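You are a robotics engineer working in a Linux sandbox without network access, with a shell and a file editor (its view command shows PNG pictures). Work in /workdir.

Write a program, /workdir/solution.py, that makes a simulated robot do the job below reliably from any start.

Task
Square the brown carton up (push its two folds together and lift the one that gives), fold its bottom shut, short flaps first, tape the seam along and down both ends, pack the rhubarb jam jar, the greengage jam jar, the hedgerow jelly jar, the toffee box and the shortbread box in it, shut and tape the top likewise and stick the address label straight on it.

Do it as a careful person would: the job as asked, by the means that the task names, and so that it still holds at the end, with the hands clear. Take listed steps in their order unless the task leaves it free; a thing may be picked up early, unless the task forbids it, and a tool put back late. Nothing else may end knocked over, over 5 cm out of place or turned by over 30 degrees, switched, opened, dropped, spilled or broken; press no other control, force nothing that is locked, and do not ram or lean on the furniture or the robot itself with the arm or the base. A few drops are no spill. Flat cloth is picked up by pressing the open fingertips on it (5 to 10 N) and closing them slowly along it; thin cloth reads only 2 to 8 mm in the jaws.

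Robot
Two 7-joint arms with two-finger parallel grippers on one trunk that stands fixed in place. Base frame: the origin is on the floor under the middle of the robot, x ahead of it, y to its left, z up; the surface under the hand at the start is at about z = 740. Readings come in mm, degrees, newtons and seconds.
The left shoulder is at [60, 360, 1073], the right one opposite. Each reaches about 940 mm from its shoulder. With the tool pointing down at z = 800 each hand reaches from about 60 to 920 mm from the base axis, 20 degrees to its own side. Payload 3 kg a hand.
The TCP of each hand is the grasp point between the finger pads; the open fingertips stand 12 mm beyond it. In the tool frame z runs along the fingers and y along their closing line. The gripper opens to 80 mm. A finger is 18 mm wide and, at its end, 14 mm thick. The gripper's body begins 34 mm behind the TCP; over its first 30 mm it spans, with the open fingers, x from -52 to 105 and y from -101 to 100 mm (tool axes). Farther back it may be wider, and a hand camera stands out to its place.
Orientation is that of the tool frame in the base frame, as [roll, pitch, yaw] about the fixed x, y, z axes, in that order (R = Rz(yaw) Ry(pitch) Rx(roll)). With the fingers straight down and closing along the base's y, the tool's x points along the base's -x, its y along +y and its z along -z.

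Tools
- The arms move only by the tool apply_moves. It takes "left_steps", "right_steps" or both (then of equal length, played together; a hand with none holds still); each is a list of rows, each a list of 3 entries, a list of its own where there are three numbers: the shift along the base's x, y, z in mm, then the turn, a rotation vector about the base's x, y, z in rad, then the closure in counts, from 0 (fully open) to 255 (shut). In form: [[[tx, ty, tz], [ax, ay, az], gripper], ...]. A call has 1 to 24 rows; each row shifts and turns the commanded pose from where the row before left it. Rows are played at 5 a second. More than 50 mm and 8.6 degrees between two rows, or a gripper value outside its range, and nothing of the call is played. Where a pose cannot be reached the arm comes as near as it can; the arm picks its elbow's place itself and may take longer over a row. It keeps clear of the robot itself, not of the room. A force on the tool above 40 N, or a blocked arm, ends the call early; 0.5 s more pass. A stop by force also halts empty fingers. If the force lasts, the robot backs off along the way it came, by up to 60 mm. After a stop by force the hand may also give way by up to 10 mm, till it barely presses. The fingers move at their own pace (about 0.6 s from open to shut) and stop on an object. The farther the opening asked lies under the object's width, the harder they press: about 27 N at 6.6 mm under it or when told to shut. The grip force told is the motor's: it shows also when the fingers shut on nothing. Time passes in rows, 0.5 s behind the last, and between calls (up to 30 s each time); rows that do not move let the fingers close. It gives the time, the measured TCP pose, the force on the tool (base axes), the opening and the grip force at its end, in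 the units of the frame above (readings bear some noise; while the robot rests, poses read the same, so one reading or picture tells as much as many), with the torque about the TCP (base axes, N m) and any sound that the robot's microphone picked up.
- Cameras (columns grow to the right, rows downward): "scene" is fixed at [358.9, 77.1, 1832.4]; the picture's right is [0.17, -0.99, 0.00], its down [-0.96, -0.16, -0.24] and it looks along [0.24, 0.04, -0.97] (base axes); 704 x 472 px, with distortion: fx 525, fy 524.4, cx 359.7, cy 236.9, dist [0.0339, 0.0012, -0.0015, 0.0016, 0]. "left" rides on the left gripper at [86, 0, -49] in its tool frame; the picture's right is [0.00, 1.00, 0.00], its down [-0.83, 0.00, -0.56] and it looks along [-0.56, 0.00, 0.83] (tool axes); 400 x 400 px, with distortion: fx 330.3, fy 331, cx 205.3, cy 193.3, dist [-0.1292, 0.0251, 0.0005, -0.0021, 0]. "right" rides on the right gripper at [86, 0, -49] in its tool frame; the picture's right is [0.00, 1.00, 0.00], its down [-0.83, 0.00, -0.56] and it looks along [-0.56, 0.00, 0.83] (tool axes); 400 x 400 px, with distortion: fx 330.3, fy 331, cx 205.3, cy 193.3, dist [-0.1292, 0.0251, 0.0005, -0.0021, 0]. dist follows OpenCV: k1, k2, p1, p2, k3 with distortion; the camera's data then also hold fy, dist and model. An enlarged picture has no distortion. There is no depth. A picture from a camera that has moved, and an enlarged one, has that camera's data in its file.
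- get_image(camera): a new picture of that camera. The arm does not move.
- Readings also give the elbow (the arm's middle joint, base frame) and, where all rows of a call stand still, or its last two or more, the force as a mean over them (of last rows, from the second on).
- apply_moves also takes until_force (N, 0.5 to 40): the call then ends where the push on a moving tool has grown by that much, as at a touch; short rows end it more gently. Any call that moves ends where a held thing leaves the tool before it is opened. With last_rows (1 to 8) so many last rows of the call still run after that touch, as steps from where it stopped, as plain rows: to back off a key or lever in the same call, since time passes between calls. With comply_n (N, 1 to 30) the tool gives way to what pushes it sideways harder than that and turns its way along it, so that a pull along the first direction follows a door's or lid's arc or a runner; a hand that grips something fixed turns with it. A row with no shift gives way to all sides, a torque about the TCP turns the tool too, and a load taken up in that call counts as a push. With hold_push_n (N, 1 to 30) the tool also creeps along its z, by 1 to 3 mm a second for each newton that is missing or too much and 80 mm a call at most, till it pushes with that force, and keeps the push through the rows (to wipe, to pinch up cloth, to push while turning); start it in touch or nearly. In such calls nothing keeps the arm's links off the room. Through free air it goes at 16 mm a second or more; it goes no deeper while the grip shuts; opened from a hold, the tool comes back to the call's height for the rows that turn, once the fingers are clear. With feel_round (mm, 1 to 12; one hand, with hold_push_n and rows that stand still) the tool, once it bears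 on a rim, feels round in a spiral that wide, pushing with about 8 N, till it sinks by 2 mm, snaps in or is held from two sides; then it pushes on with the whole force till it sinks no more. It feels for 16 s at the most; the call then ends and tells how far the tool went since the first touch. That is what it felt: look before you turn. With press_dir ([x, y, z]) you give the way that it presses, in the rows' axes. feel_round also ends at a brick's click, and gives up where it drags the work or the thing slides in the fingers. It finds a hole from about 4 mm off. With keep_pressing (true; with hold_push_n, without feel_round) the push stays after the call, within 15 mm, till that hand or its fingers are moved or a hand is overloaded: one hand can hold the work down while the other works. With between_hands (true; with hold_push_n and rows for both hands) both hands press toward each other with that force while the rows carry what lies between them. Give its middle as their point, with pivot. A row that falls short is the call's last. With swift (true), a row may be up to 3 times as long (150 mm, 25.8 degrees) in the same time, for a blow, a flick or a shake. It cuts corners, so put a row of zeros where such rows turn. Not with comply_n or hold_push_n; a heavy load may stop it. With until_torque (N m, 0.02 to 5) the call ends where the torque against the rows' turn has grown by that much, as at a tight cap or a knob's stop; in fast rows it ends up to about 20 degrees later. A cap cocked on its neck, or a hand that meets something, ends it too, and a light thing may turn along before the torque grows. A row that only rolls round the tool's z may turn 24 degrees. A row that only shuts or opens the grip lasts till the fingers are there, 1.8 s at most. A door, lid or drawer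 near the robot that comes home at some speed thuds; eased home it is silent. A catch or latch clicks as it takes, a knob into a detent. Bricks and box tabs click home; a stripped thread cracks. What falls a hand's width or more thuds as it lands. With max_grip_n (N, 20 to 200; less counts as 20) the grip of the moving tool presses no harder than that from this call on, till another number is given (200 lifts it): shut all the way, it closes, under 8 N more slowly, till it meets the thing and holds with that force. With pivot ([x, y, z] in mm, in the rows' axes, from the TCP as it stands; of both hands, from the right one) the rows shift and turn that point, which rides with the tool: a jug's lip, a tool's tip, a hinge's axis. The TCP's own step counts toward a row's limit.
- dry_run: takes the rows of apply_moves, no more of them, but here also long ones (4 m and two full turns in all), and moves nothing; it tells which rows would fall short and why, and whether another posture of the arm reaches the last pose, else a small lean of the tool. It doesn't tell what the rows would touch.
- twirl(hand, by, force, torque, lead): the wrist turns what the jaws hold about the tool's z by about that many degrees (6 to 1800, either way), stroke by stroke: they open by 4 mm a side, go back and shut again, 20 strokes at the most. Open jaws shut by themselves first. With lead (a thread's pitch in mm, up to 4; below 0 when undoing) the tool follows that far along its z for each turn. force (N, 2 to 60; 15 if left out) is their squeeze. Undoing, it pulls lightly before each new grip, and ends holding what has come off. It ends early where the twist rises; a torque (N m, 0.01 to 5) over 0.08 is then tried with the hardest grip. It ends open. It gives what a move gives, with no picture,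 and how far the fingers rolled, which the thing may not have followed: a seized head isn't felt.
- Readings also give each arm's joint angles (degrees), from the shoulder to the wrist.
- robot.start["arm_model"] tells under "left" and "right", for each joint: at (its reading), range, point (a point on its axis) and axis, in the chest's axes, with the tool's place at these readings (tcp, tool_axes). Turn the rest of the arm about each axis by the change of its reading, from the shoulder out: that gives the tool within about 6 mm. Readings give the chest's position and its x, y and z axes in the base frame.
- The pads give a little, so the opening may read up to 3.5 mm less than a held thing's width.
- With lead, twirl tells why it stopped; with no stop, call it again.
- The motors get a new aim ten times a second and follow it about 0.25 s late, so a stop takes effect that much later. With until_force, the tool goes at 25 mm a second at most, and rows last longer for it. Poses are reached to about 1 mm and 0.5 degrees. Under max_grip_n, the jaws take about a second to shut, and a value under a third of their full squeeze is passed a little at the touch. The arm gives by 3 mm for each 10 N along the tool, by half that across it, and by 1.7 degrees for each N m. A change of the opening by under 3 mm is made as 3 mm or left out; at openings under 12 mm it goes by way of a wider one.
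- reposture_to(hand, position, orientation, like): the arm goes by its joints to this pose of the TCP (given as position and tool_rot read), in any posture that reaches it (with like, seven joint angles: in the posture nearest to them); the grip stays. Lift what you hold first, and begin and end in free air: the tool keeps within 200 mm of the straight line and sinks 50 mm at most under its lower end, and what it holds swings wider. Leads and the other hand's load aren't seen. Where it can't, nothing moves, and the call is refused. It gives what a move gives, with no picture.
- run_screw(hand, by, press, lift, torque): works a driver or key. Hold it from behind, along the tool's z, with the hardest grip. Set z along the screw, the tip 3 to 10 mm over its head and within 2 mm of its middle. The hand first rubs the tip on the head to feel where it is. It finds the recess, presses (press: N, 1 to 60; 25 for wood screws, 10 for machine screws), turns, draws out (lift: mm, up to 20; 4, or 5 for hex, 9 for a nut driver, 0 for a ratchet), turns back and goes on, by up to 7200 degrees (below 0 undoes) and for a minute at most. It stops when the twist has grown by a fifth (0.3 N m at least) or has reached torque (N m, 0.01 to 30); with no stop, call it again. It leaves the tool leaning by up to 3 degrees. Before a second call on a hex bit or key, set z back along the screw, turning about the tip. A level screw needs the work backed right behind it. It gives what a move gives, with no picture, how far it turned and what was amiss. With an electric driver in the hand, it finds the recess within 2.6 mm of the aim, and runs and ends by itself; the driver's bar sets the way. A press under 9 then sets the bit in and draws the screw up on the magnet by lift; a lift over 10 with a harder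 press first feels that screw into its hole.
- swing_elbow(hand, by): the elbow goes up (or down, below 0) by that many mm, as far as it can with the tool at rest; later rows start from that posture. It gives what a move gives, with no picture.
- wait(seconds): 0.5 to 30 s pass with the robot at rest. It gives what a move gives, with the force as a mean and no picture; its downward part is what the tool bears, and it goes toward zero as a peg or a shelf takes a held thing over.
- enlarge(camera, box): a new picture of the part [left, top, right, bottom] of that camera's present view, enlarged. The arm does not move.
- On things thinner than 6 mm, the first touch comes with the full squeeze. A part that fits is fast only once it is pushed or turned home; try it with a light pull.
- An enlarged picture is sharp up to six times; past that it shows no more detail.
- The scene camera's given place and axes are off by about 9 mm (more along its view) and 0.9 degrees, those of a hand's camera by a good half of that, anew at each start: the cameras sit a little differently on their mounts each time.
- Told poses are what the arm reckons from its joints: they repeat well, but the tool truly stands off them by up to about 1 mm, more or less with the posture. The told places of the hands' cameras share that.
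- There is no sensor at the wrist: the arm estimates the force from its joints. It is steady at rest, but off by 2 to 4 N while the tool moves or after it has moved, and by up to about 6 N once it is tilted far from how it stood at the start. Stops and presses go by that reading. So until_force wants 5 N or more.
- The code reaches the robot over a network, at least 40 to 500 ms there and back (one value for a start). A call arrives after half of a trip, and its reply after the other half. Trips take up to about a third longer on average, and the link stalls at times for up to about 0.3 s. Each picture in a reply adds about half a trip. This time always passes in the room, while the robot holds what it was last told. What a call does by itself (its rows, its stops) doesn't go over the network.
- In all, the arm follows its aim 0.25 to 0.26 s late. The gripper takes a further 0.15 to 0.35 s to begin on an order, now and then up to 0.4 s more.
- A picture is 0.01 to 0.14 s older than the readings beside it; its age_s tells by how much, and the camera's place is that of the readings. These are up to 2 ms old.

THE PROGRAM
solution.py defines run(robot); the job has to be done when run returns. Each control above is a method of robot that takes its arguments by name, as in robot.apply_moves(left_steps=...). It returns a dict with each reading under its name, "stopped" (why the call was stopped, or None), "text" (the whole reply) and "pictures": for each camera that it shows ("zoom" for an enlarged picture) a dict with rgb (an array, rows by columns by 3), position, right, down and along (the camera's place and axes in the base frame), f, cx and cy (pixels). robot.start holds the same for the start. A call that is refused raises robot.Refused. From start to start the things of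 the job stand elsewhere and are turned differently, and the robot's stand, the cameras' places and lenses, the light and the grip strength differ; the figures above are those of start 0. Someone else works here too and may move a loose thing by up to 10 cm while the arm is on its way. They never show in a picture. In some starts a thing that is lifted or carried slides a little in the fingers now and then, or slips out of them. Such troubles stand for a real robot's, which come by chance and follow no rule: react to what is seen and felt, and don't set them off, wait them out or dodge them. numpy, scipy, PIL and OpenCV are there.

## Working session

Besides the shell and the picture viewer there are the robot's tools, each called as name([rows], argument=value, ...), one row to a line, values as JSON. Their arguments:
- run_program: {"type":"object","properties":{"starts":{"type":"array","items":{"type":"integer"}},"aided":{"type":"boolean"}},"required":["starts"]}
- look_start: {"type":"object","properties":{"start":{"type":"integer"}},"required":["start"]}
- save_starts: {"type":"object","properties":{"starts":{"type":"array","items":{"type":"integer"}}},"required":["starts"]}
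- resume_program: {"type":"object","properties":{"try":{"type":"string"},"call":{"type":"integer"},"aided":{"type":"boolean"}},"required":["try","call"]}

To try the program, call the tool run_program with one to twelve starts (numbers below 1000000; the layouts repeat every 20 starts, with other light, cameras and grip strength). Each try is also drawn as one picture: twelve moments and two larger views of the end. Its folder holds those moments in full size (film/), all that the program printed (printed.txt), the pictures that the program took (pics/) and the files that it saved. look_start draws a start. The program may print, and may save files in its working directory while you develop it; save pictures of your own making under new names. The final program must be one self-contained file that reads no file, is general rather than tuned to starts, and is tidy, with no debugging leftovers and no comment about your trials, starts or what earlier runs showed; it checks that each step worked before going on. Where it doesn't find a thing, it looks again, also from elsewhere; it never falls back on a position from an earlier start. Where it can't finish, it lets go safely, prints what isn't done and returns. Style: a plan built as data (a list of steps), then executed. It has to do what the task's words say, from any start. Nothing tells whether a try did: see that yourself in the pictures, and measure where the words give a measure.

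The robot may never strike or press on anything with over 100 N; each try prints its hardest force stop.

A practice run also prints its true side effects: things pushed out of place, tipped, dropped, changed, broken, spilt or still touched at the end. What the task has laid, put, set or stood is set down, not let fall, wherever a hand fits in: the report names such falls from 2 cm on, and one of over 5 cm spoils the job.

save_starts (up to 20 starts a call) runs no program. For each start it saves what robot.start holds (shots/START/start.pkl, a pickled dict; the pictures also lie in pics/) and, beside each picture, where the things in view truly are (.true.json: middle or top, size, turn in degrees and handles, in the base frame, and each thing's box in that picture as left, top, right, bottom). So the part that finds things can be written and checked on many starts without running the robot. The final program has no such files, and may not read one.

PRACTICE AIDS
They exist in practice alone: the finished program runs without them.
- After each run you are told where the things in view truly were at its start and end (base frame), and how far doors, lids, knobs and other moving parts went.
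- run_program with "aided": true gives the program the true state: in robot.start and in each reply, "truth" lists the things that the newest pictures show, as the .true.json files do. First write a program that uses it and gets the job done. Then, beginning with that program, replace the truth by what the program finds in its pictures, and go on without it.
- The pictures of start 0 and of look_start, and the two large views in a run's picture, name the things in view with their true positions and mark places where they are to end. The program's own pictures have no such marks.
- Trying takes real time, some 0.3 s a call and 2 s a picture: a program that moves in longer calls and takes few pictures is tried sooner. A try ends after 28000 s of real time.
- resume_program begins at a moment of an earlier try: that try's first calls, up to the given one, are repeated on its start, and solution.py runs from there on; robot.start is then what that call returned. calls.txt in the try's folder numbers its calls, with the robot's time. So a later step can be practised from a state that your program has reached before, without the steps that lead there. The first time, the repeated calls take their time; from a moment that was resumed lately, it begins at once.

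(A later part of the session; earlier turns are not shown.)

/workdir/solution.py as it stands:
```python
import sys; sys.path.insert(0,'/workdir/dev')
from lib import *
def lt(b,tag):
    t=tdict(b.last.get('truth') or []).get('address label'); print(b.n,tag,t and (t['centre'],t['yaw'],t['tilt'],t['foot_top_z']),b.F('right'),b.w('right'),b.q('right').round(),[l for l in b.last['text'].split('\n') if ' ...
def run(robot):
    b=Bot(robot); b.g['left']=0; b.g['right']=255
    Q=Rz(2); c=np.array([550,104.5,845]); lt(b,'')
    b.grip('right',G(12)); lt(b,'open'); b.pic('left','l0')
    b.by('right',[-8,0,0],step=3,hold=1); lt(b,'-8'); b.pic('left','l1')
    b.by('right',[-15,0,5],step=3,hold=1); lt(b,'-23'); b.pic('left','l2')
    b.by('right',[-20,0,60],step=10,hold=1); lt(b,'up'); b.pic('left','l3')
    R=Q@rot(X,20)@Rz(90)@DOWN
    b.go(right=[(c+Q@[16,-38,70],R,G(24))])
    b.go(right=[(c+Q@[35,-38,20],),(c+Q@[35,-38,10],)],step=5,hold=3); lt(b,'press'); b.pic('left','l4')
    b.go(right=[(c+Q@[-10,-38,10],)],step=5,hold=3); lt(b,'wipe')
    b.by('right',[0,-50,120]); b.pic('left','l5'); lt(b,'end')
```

View /workdir/view/out.png

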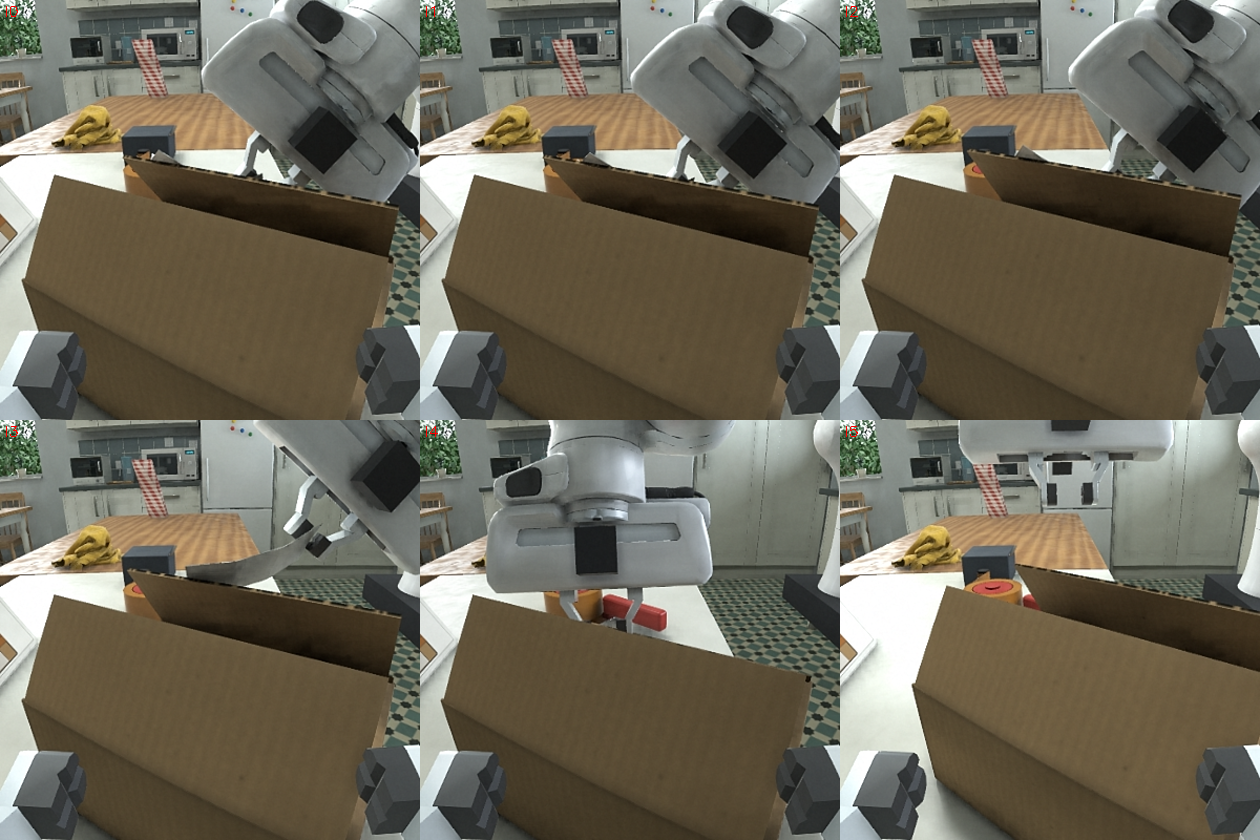

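```bash
cd /workdir; ls; ls runs | tr '\n' ' '
```

```text
dev
pics
runs
shots
solution.py
start0
tools
view
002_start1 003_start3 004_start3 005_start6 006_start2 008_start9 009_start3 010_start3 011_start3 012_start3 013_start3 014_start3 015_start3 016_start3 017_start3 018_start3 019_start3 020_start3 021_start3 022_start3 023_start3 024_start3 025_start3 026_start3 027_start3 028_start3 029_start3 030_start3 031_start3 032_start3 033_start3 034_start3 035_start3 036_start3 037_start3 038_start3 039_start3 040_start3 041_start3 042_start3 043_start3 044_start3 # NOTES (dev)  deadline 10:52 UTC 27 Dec
```

```bash
cd /workdir; cat dev/lib.py; cat dev/kin.py
```

```text
import numpy as np, json, cv2, pickle
from scipy.spatial.transform import Rotation as Rot, Slerp
np.set_printoptions(precision=1,suppress=True,linewidth=160)
def unit(v):
    v=np.asarray(v,float); return v/np.linalg.norm(v)
def frame(z,x=None,y=None):
    z=unit(z)
    if y is None:
        x=np.asarray(x,float); x=unit(x-z*(x@z)); y=np.cross(z,x)
    else:
        y=np.asarray(y,float); y=unit(y-z*(y@z)); x=np.cross(y,z)
    return np.column_stack([x,y,z])
def rot(axis,deg): return Rot.from_rotvec(unit(axis)*np.radians(deg)).as_matrix()
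DOWN=frame([0,0,-1],x=[-1,0,0])
X,Y,Z=np.eye(3)
def Rz(d): return rot(Z,d)
CAMP=np.array([86,0,-49.]); CAMA=unit([-0.561,0,0.828])
class Bot:
    def __init__(s,robot):
        s.r=robot; s.last=robot.start; s.p={}; s.R={}; s.g={}; s.n=0
        for h in('left','right'):
            s.sync(h); w=s.last[h+'_grip_width']
            s.g[h]=255 if s.last[h+'_grasp_force']>8 else int(np.clip(round((80-w)/80*255),0,255))
    def sync(s,h):
        s.p[h],s.R[h]=s.pose(h)
    def pose(s,h):
        return np.array(s.last[h+'_position'],float),Rot.from_euler('xyz',s.last[h+'_tool_rot'],degrees=True).as_matrix()
    def F(s,h): return np.array(s.last[h+'_ft_force'])
    def q(s,h): return np.array(s.last[h+'_joint angles'])
    def w(s,h): return s.last[h+'_grip_width']
    def show(s,tag=''):
        t=s.last
        print(f"[{s.n}] {tag} t={t['clock']} stop={t['stopped']}")
        for h in('left','right'):
            print('   ',h[0],np.array(t[h+'_position']),np.array(t[h+'_tool_rot']),'F',np.array(t[h+'_ft_force']),'w',t[h+'_grip_width'],t[h+'_grasp_force'],'q',np.round(s.q(h)).astype(int))
    def call(s,name,**kw):
        r=getattr(s.r,name)(**kw); s.n+=1
        if 'left_position' in r: s.last=r
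        return r
    def go(s,left=None,right=None,step=40,turn=7,hold=0,**kw):
        """each: list of (p,R,g) waypoints"""
        way={h:w for h,w in(('left',left),('right',right)) if w is not None}
        for h in way:
            if isinstance(way[h],tuple): way[h]=[way[h]]
        n=max(len(w) for w in way.values())
        rows={h:[] for h in way}; cur={h:(s.p[h],s.R[h],s.g[h]) for h in way}; track={h:[] for h in way}
        for i in range(n):
            tg={};k=1
            for h,w in way.items():
                e=w[min(i,len(w)-1)]; e=tuple(e)+(None,)*(3-len(e))
                e=tuple(c if a is None else a for a,c in zip(e,cur[h]))
                d=np.asarray(e[0],float)-cur[h][0]; a=Rot.from_matrix(e[1]@cur[h][1].T).as_rotvec()
                tg[h]=(e,d,a); k=max(k,int(np.ceil(np.linalg.norm(d)/step-1e-6)),int(np.ceil(np.degrees(np.linalg.norm(a))/turn-1e-6)))
            for h,(e,d,a) in tg.items():
                for j in range(k):
                    rows[h].append([(d/k).tolist(),(a/k).tolist(),int(e[2])])
                    track[h].append((cur[h][0]+d*(j+1)/k,Rot.from_rotvec(a*(j+1)/k).as_matrix()@cur[h][1],int(e[2])))
                cur[h]=(np.asarray(e[0],float),e[1],int(e[2]))
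        for h in way:
            rows[h]+=[[[0,0,0],[0,0,0],cur[h][2]]]*hold; track[h]+=[cur[h]]*hold
        N=len(next(iter(rows.values())))
        for i in range(0,N,24):
            r=s.call('apply_moves',**{h+'_steps':rows[h][i:i+24] for h in way},**kw)
            for h in way: s.p[h],s.R[h],s.g[h]=track[h][min(i+24,N)-1]
            if r['stopped']:
                print('STOP',r['stopped'][:75]) if 'as much as was asked' not in r['stopped'] else 0
                for h in way: s.sync(h)
                return r
            for h in way:
                e=np.linalg.norm(s.pose(h)[0]-s.p[h])
                if e>22: print('SHORT',s.n,h,round(e),s.q(h).round(),[l[:300] for l in r['text'].split('\n') if 'reach' in l]); raise SystemExit
        return r
    def mv(s,h,p=None,R=None,g=None,**kw): return s.go(**{h:(p,R,g)},**kw)
    def by(s,h,d,**kw): return s.mv(h,s.p[h]+np.array(d,float),**kw)
    def grip(s,h,g,**kw): return s.mv(h,g=g,**kw)
    def pic(s,cam,name=None,box=None):
        r=s.call('get_image',camera=cam) if box is None else s.call('enlarge',camera=cam,box=box)
        p=r['pictures'][cam if box is None else 'zoom']; s.truth=r.get('truth')
        if name:
            cv2.imwrite(name+'.png',p['rgb'][:,:,::-1]); pickle.dump((p,s.truth,{k:v for k,v in s.last.items() if k!='pictures'}),open(name+'.pkl','wb'))
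        return p
    def rep(s,h,p,R,like=None):
        kw={} if like is None else {'like':list(map(float,like))}
        r=s.call('reposture_to',hand=h,position=list(map(float,p)),orientation=Rot.from_matrix(R).as_euler('xyz',degrees=True).tolist(),**kw); s.sync(h); return r
def look_pose(target,along,dist,down):
    """tool pose with the hand camera looking at target; down = picture's down hint"""
    a=unit(along); d=np.asarray(down,float); d=unit(d-a*(d@a)); r=np.cross(d,a)
    Rc=np.column_stack([r,d,a]); Rt=np.column_stack([[0,1,0],np.cross(CAMA,[0,1,0]),CAMA])
    R=Rc@Rt.T
    return np.asarray(target,float)-a*dist-R@CAMP,R
def tdict(tr): return {t['name'].replace('brown carton ','') :t for t in tr}
def camK(p):
    return np.array([[p['f'],0,p['cx']],[0,p.get('fy',p['f']),p['cy']],[0,0,1.]]),np.array(p.get('dist',np.zeros(5)),float),np.column_stack([p['right'],p['down'],p['along']]),np.array(p['position'],float)
def proj(p,P):
    K,D,R,c=camK(p); Q=(np.asarray(P,float).reshape(-1,3)-c)@R
    return cv2.projectPoints(Q,np.zeros(3),np.zeros(3),K,D)[0].reshape(-1,2)
def rays(p,uv):
    K,D,R,c=camK(p); n=cv2.undistortPoints(np.asarray(uv,float).reshape(-1,1,2),K,D).reshape(-1,2)
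    return c,np.c_[n,np.ones(len(n))]@R.T
def back(p,uv,z):
    c,d=rays(p,uv); return c+d*((z-c[2])/d[:,2])[:,None]
def ortho(p,z,x0,x1,y0,y1,res):
    xs=np.arange(x1,x0,-res); ys=np.arange(y1,y0,-res); Yy,Xx=np.meshgrid(ys,xs)
    uv=proj(p,np.c_[Xx.ravel(),Yy.ravel(),np.full(Xx.size,z)]).astype(np.float32).reshape(Xx.shape+(2,))
    return cv2.remap(p['rgb'],uv[...,0],uv[...,1],cv2.INTER_LINEAR)
def tr(b,tag=''):
    t=b.last.get('truth') or []
    T=tdict(t); c=T.get('brown carton')
    s=' '.join(f"{''.join(w[0] if w not in('back','bottom') else w[:2] for w in n.split())}={v['now']:.0f}" for n,v in sorted(T.items()) if 'now' in v)
    print(f'[{b.n}]',tag,c and (c['centre'],c['yaw'],c['tilt']),s,'FL',b.F('left'),'FR',b.F('right'))
    return T
def G(w): return int(np.clip(round((80-w)/80*255),0,255))
GOODS=['rhubarb jam jar','greengage jam jar','hedgerow jelly jar','toffee box','shortbread box']
def wrap(a,m=180): return (a+m/2)%m-m/2
def move_good(b,t,xy,yaw_to=0):
    c=np.array(t['centre']); z=t['foot_top_z'][1]-17
    y0=0 if 'jar' in t['name'] else wrap(t['yaw'])
    R=Rz(y0)@DOWN
    b.go(left=[(np.r_[b.p['left'][:2],max(b.p['left'][2],860)],None,0),(np.r_[c[:2],860],R,0),(np.r_[c[:2],z],R,0)])
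    b.grip('left',255)
    R=Rz(yaw_to)@DOWN
    b.go(left=[(np.r_[c[:2],z+75],),(np.r_[xy,z+75],R),(np.r_[xy,z+12],R),(np.r_[xy,z+.5],R)])
    b.grip('left',0); b.mv('left',np.r_[xy,860])
def truth(b):
    b.pic('scene'); return tdict(b.truth)

def tr(b,tag=''):
    t=b.last.get('truth') or []
    T=tdict(t); c=T.get('brown carton')
    ab={'back':'B','front':'F','left':'L','right':'R','bottom':'b','top':'t','flap':'','wall':'w'}
    s=' '.join(f"{''.join(ab.get(w,w) for w in n.split())}{v['now']:.0f}" for n,v in sorted(T.items()) if 'now' in v)
    f=lambda v:','.join(f'{x:.0f}' for x in v)
    print(f'[{b.n}]',tag,c and f"({f(c['centre'])} y{c['yaw']:.0f} t{c['tilt']})",s,'|',f(b.F('left')),'|',f(b.F('right')))
    return T
GRASP=np.array([-37,-16,0.]); ROLLER=np.array([139.5,-50,0.]); BLADE=np.array([128.5,-24,0.])
RG=DOWN.copy()   # tool axes in gun frame
def gun_pose(roller,Rg): return np.asarray(roller,float)+Rg@(GRASP-ROLLER),Rg@RG
def gtr(b,tag=''):
    T=tdict(b.last.get('truth') or []); g=T.get('red tape gun'); f=lambda v:','.join(f'{x:.0f}' for x in v)
    p,R=b.pose('right'); s=''
    if g: s=f"gun in tool {f((np.array(g['centre'])-p)@R@RG.T)} yaw{g['yaw']:.0f} t{g['tilt']}"
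    c=T.get('brown carton')
    print(f'[{b.n}]',tag,s,c and f(c['centre']),'| L',f(b.F('left')),'| R',f(b.F('right')),'M',np.round(b.last['right_moment'],2).tolist(),'w',b.w('right'),[n for n in T if 'tape' in n and 'gun' not in n],b.last.get('sound') or '')
from kin import K
def follow(h,q,poses,null=0.02,verbose=True):
    """differential IK along poses; returns joint list"""
    out=[]; p0,R0,_,_=K[h].fk(q)
    for e in poses:
        p,R=e[0],e[1]; a=Rot.from_matrix(R@R0.T).as_rotvec(); n=max(1,int(np.linalg.norm(p-p0)/30),int(np.linalg.norm(a)/.12))
        for k in range(1,n+1):
            q,err=K[h].ik(p0+(p-p0)*k/n,Rot.from_rotvec(a*k/n).as_matrix()@R0,q,it=6,null=null)
        q,err=K[h].ik(p,R,q); p0,R0=p,R; out.append(q)
        P=K[h].fk(q)[2]
        if verbose: print(h[0],p.round(),'q',q.round().astype(int),'err %.1f m %.0f'%(err,K[h].margin(q)),'elb',P[3].round(),'wr',P[5].round())
    return out
def press_pose(pt,n,c,tau):
    """open fingertips on a face at pt; n inward normal, c closing line, tau>0 leans the hand to the camera's side"""
    R=frame(n,y=c); R=rot(c,-tau)@R; t=np.radians(tau)
    return np.asarray(pt,float)-R@[0,0,12]-unit(n)*9*abs(np.sin(t)),R
def gunR(phi,yaw=0):
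    f=np.radians(phi); return Rz(yaw)@np.column_stack([[np.sin(f),0,-np.cos(f)],[np.cos(f),0,np.sin(f)],[0,-1,0]])
def roll_pose(c,x,z,ang,phi,F,yaw=0,gap=0):
    """roller on the surface point (x,z) rel. top centre c; ang: normal's angle from +x towards +z"""
    n=np.array([np.cos(np.radians(ang)),0,np.sin(np.radians(ang))]); Rg=gunR(phi)
    t=np.cross(Rg[:,2],unit(Rg@(ROLLER-GRASP)))
    p=np.array([x,0,z])+n*(12.5+gap)-F*(0.45*n+1.05*t*(t@n))
    return gun_pose(c+Rz(yaw)@p,Rz(yaw)@Rg)
def flap_pose(c,u,half,th,side,r,lean,cam=1,shift=0,g=0):
    """c top centre at hinge level, u outward; th inward angle; side +1 outer face, -1 inner; cam +1 outside"""
    t=np.radians(th); d=-u*np.sin(t)+Z*np.cos(t); m=side*(u*np.cos(t)+Z*np.sin(t)); k=np.cross(Z,u)
    R=rot(k,lean)@frame(-Z,x=u*cam)
    return c+u*half+k*shift+d*r+m*(1.75+9*abs(m@R[:,0]))-R@[0,0,12],R,g
def up(e,dz): return (e[0]+[0,0,dz],)+tuple(e[1:])
def flaps(b,tag=''):
    T=tdict(b.last.get('truth') or []); f=lambda v:','.join(f'{x:.0f}' for x in v); c=T.get('brown carton')
    print(f'[{b.n}]',tag,c and f"({f(c['centre'])} y{c['yaw']:.0f} t{c['tilt']})",' '.join(f"{n[0]}{v['now']:.0f}" for n,v in sorted(T.items()) if 'top flap' in n),'|',f(b.F('left')),'|',f(b.F('right')))
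    return T
import numpy as np, pickle
from scipy.spatial.transform import Rotation as Rot
M=pickle.load(open('/workdir/shots/0/start.pkl','rb'))['arm_model']
CH=np.array([0,0,1073.])
def rv(a,t):
    K=np.array([[0,-a[2],a[1]],[a[2],0,-a[0]],[-a[1],a[0],0]]); return np.eye(3)+np.sin(t)*K+(1-np.cos(t))*K@K
class Kin:
    def __init__(s,h):
        m=M[h]; s.at=np.array(m['at']); s.rng=np.array(m['range']); s.pt=np.array(m['point'])+CH
        s.ax=np.array(m['axis']); s.ax/=np.linalg.norm(s.ax,axis=1)[:,None]; s.tcp=np.array(m['tcp'])+CH; s.R0=Rot.from_matrix(np.array(m['tool_axes']).T).as_matrix(); s.h=h
    def fk(s,q):
        R=np.eye(3); t=np.zeros(3); P=[];A=[]
        for i in range(7):
            P.append(R@s.pt[i]+t); A.append(R@s.ax[i])
            Q=rv(s.ax[i],np.radians(q[i]-s.at[i])); t=t+R@(s.pt[i]-Q@s.pt[i]); R=R@Q
        return R@s.tcp+t,R@s.R0,np.array(P),np.array(A)
    def jac(s,q):
        p,R,P,A=s.fk(q); return p,R,np.vstack([np.cross(A,p-P).T/300,A.T])
    def ik(s,p,R,q,it=60,null=0.0,pref=None,margin=3):
        q=np.array(q,float); lo,hi=s.rng[:,0]+margin,s.rng[:,1]-margin
        for _ in range(it):
            p0,R0,J=s.jac(q); e=np.r_[(p-p0)/300,Rot.from_matrix(R@R0.T).as_rotvec()]
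            n=np.linalg.norm(e)
            if n<1e-4 and not null: break
            if n>.4: e*=.4/n
            Jp=J.T@np.linalg.inv(J@J.T+1e-4*np.eye(6)); dq=Jp@e
            if null:
                u=(2*q-lo-hi)/(hi-lo); g=-u**5 if pref is None else np.radians(pref-q)
                dq+=null*(np.eye(7)-Jp@J)@g
            q=np.clip(q+np.degrees(dq),lo,hi)
        p0,R0,_,_=s.fk(q)
        return q,np.linalg.norm(p-p0)+np.degrees(Rot.from_matrix(R@R0.T).magnitude())
    def margin(s,q): return np.min(np.minimum(q-s.rng[:,0],s.rng[:,1]-q))
K={h:Kin(h) for h in M}
if __name__=='__main__':
    np.set_printoptions(precision=1,suppress=True)
    for h in K:
        print(h,*K[h].fk([0,0,0,90,0,90,0]),sep='\n')
def skeleton(h,q):
    p,R,P,A=K[h].fk(q); w=p-R[:,2]*210
    sh=P[1]; el=P[3]; wr=P[5]
    return {'up':(sh,el),'fore':(el,wr),'w6':(wr-A[5]*40,wr+A[5]*40),'w7':(w-R[:,2]*50,p-R[:,2]*100),'body':(p-R[:,2]*65-R[:,1]*75,p-R[:,2]*65+R[:,1]*75)}
def armdist(ql,qr):
    a,b=skeleton('left',ql),skeleton('right',qr); t=np.linspace(0,1,25)[:,None]; o=[]
    for n,(p,q) in a.items():
        for m,(r,s) in b.items():
            o.append((round(float(np.linalg.norm((p+(q-p)*t)[:,None]-(r+(s-r)*t)[None],axis=2).min())),n,m))
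    return sorted(o)[:5]
```

```bash
cd /workdir; for r in 009 015 016 025 026 027; do echo "=========== $r"; cat runs/${r}_start3/solution.py; done
```

```text
=========== 009
import sys; sys.path.insert(0,'/workdir/dev')
from lib import *
def run(robot):
    b=Bot(robot); T=tdict(robot.start['truth'])
    for n,xy in zip(['shortbread box','toffee box','greengage jam jar','rhubarb jam jar','hedgerow jelly jar'],[(815,400),(725,410),(650,420),(440,420),(510,420)]):
        move_good(b,T[n],xy)
    b.mv('left',[400,450,1000],DOWN)
    c=np.array(T['brown carton']['centre']); yaw=T['brown carton']['yaw']+90
    m=c+Rz(yaw)@[0,-80,0]
    b.mv('right',np.r_[m[:2],790],Rz(yaw)@DOWN); b.mv('right',np.r_[m[:2],766]); 
    b.grip('right',0,hold=4,hold_push_n=10); tr(b); b.show()
    b.sync('right')
    b.mv('right',[600,10,b.p['right'][2]],DOWN,step=10,turn=3,hold_push_n=10); tr(b); b.show(); b.sync('right')
    b.by('right',[0,0,100]); tr(b)
=========== 015
import sys; sys.path.insert(0,'/workdir/dev')
from lib import *
def run(robot):
    b=Bot(robot); 
    b.mv('right',[600,10,766]); b.grip('right',0,hold=4,hold_push_n=12); b.sync('right')
    b.mv('right',[590,50,b.p['right'][2]],Rz(-5)@DOWN,step=10,turn=3,hold_push_n=12); b.sync('right')
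    b.by('right',[0,0,60]); T=tr(b)
    c=np.array(T['brown carton']['centre']); c[2]=740; Q=Rz(T['brown carton']['yaw']+90)
    W=lambda x,y,z: c+Q@np.array([x,y,z],float)
    g=G(55)
    def L(y,z,a):
        a=np.radians(a); R=Q@frame([0,-np.sin(a),-np.cos(a)],x=[0,1,0]); return W(0,y,z)-R@[-9,0,12],R,g
    def Rr(y,z,a=11):
        R=Q@rot(X,a)@DOWN; return W(0,y,z)-R@[0,-40,12],R,0
    b.go(left=L(125,160,0),right=Rr(-285,100))
    b.go(left=[L(121,30,0),L(121,1,0),L(100,1,0)],right=[Rr(-282,30),Rr(-282,3.7),Rr(-260,3.7)],step=10); tr(b)
    dl,dr=15,15
    Ls,Rs=[],[]
    for th in (4,6,9,12,16,20,25,30,38,45,52,60,68,75,82,86):
        t=np.radians(th); k=np.interp(th,[2,6,14,30],[1,1,.5,.2]); al=np.interp(th,[25,80],[0,35]); z=1+18*np.sin(np.radians(al))
        Ls.append(L(115-dl*k+3.5*np.sin(t),z,al)); Rs.append(Rr(-115-160*np.cos(t)+dr*k-3.5*np.sin(t),160*np.sin(t)-1.9))
    b.go(left=Ls[:6],right=Rs[:6],step=10); tr(b)
    b.go(left=Ls[6:],right=Rs[6:],step=10); tr(b)
    top=lambda th,dz=0: Rr(-115-3.5-160*np.cos(np.radians(th)),7+160*np.sin(np.radians(th))+dz,0)
    b.go(right=Rr(-115-160*np.cos(np.radians(88))-3.5,150),step=4); tr(b)
    b.go(left=[(b.p['left']+Q@[0,20,10],),(b.p['left']+Q@[0,60,130],),([450,450,1000],DOWN)]); T=tr(b)
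    b.go(right=top(90,-2),step=4,turn=2); tr(b)
    for a in (100,110,120,130):
        b.go(right=top(a,-2),step=8); tr(b,a)
    for a in (120,110,100,90,80):
        b.go(right=top(a,0),step=8); tr(b,a)
    b.by('right',[0,0,30],step=8); tr(b)
    b.call('wait',seconds=5); tr(b)
    b.pic('scene','s2')
=========== 016
import sys; sys.path.insert(0,'/workdir/dev')
from lib import *
def run(robot):
    b=Bot(robot); b.grip('right',0); T=tr(b)
    c=np.array([597,130,740.]); Q=Rz(-1)
    W=lambda x,y,z: c+Q@np.array([x,y,z],float)
    def Rr(y,z,a=11):
        R=Q@rot(X,a)@DOWN; return W(0,y,z)-R@[0,-40,12],R,0
    top=lambda th,dz=0: Rr(-115-3.5-160*np.cos(np.radians(th)),7+160*np.sin(np.radians(th))+dz,0)
    def cycle(a0,a1,a2,hold):
        b.go(right=[top(a,-2) for a in np.linspace(a0,a1,8)],step=10); tr(b,a1)
        if hold: b.call('wait',seconds=hold); tr(b)
        b.go(right=[top(a,-1) for a in np.linspace(a1,a2,8)],step=10); tr(b,a2)
        b.by('right',[0,0,12],step=4); T=tr(b,'free')
        b.call('wait',seconds=10); T=tr(b,'free10')
        return T['back wall']['now']
    th=180-cycle(90,130,80,30)
    b.go(right=top(th-3,3)); b.go(right=top(th-3,-2),step=3)
    th=180-cycle(th-3,145,87,0)
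    b.go(right=top(th-3,3)); b.go(right=top(th-3,-2),step=3)
    th=180-cycle(th-3,155,87,0)
=========== 025
import sys; sys.path.insert(0,'/workdir/dev')
from lib import *
def run(robot):
    b=Bot(robot); b.go(left=(None,None,G(50)),right=(None,None,G(50))); T=tr(b)
    b.rep('left',[550,380,1000],DOWN,[0,0,0,130,0,50,0])
    c=np.array([597,109,740.]); Q=Rz(-1)
    def hands(a,half,lift):
        t=np.radians(a); Ra=rot(Y,a); mid=np.array([0,0,131*np.sin(t)+83.5*np.cos(t)+lift]); out={}
        for h,s in(('left',1),('right',-1)):
            p,R=press_pose(mid+Ra@[0,s*half,35],-s*Y,Ra@X*s,np.interp(a,[0,90],[-10,0])); out[h]=(c+Q@p,Q@R)
        return out
    def play(L,**kw): return b.go(left=[e['left'] for e in L],right=[e['right'] for e in L],**kw)
    a0=hands(0,135,0)
    b.mv('right',[593,0,1020])
    b.go(left=[([597,300,1020],Rz(-90)@DOWN),(a0['left'][0]+[0,20,100],a0['left'][1])],
         right=[([597,-80,1020],Rz(90)@DOWN),(a0['right'][0]+[0,-20,100],a0['right'][1])])
    play([a0]); b.show()
    for half in (120,114):
        play([hands(0,half,0)],step=5,hold=3); tr(b,half)
    play([hands(0,half,15)],step=5,hold=1); T=tr(b)
    if T['brown carton']['centre'][2]<748: return
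    play([hands(a,half,15) for a in (15,30,45)]); tr(b)
    play([hands(a,half,15) for a in (60,75,90)]); tr(b)
    play([hands(90,half,0)],step=5,hold=2); tr(b); b.show()
    play([hands(90,150,0)],step=10); T=tr(b)
    a0=hands(90,170,0)
    b.go(left=[(a0['left'][0]+[0,0,160],),(c+[30,200,1040-740],DOWN,0)],right=[(a0['right'][0]+[0,0,160],),(c+[30,-200,1040-740],DOWN,0)]); T=tr(b); b.show()
    for n,v in T.items():
        if 'pivot' in v: print(n,v['centre'],v['pivot'])
=========== 026
import sys; sys.path.insert(0,'/workdir/dev')
from lib import *
def run(robot):
    b=Bot(robot)
    c=np.array([597.5,108,918.]); Q=Rz(-1)
    def hands(th,r=48,lean=10,dz=0):
        t=np.radians(th); out={}
        for h,s in(('left',1),('right',-1)):
            pt=np.array([30,s*(117-r*np.sin(t)+1.75*np.cos(t)),r*np.cos(t)+1.75*np.sin(t)+dz])
            R=rot(X,-s*lean)@DOWN; out[h]=(c+Q@(pt-R@[0,-s*54,12]),Q@R,0)
        return out
    def play(L,**kw): return b.go(left=[e['left'] for e in L],right=[e['right'] for e in L],**kw)
    play([hands(-15,dz=70),hands(-15)]); tr(b)
    for ths in ((0,15,30),(45,60),(75,90)):
        play([hands(t) for t in ths],step=10,hold=2); tr(b,ths[-1])
    play([hands(t) for t in (70,50,30,20)],step=10,hold=2); tr(b,'back')
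    play([hands(t) for t in (40,60,80,95,110)],step=10,hold=2); tr(b,110)
    play([hands(t) for t in (90,70,50,40)],step=10,hold=2); tr(b,'back')
    play([hands(t) for t in (60,80,95,110)],step=10,hold=2); b.call('wait',seconds=30); tr(b,110)
    play([hands(t) for t in (90,70,50,40)],step=10,hold=2); tr(b,'back')
    play([hands(t) for t in (60,80,95,110,120,130)],step=10,hold=2); tr(b,130)
    b.call('wait',seconds=30); tr(b)
    play([hands(t) for t in (110,90,70,50)],step=10,hold=2); tr(b,'back')
    b.call('wait',seconds=20); tr(b)
=========== 027
import sys; sys.path.insert(0,'/workdir/dev')
from lib import *
def run(robot):
    b=Bot(robot); b.g['left']=b.g['right']=0
    c0=np.array([597.5,108,0.]); c1=np.array([540,110,0.])
    b.go(left=[(b.p['left']+[0,0,110],),([450,380,1080],DOWN)],right=[(b.p['right']+[0,0,110],),([560,-150,1080],DOWN)])
    def H(k,z,g):
        Q=Rz(-1-89*k); return c0+(c1-c0)*k+Q@[81.7,0,z],Q@Rz(90)@DOWN,g
    b.go(right=[H(0,1060,G(40)),H(0,988,G(40))]); b.grip('right',255); tr(b)
    b.go(right=[H(k,988,255) for k in np.linspace(0,1,7)[1:]],step=20,turn=5); tr(b)
    b.grip('right',G(40)); b.go(right=H(1,1060,0)); tr(b)
    c=c1+[0,0,922]
    def hands(th,r=58,lean=27,dz=0):
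        t=np.radians(th); out={}
        for h,s in(('left',1),('right',-1)):
            pt=np.array([0,s*(81.7-r*np.sin(t)+1.75*np.cos(t)),r*np.cos(t)+1.75*np.sin(t)+dz])
            R=rot(X,-s*lean)@Rz(-90*s)@DOWN; out[h]=(c+pt-R@[-9,0,12]+[0,0,18*np.sin(np.radians(lean))*np.clip((th-55)/35,0,1)],R,0)
        return out
    def play(L,**kw): return b.go(left=[e['left'] for e in L],right=[e['right'] for e in L],**kw)
    play([hands(-20,dz=80),hands(-20)]); tr(b)
    for ths in ((0,15,30),(45,60),(75,88)):
        play([hands(t) for t in ths],step=10,hold=2); tr(b,ths[-1])
    b.call('wait',seconds=30); tr(b)
    play([hands(t) for t in (70,50,30)],step=10,hold=2); tr(b,'back')
    b.go(left=[(b.p['left']+[0,30,80],),(c+[-85,0,110],DOWN,G(50)),(c+[-85,0,70],)],right=[(b.p['right']+[0,-60,80],),([560,-300,1000],DOWN,0)]); tr(b)
    for z in (40,20,14,11):
        b.mv('left',c+[-85,0,z],step=8,hold=2); tr(b,z)
    p,R=look_pose([50,0,900],[-.7,.3,-.5],450,[0,0,-1]); 
    b.pic('right','r0'); b.pic('scene','s0'); b.show()
```

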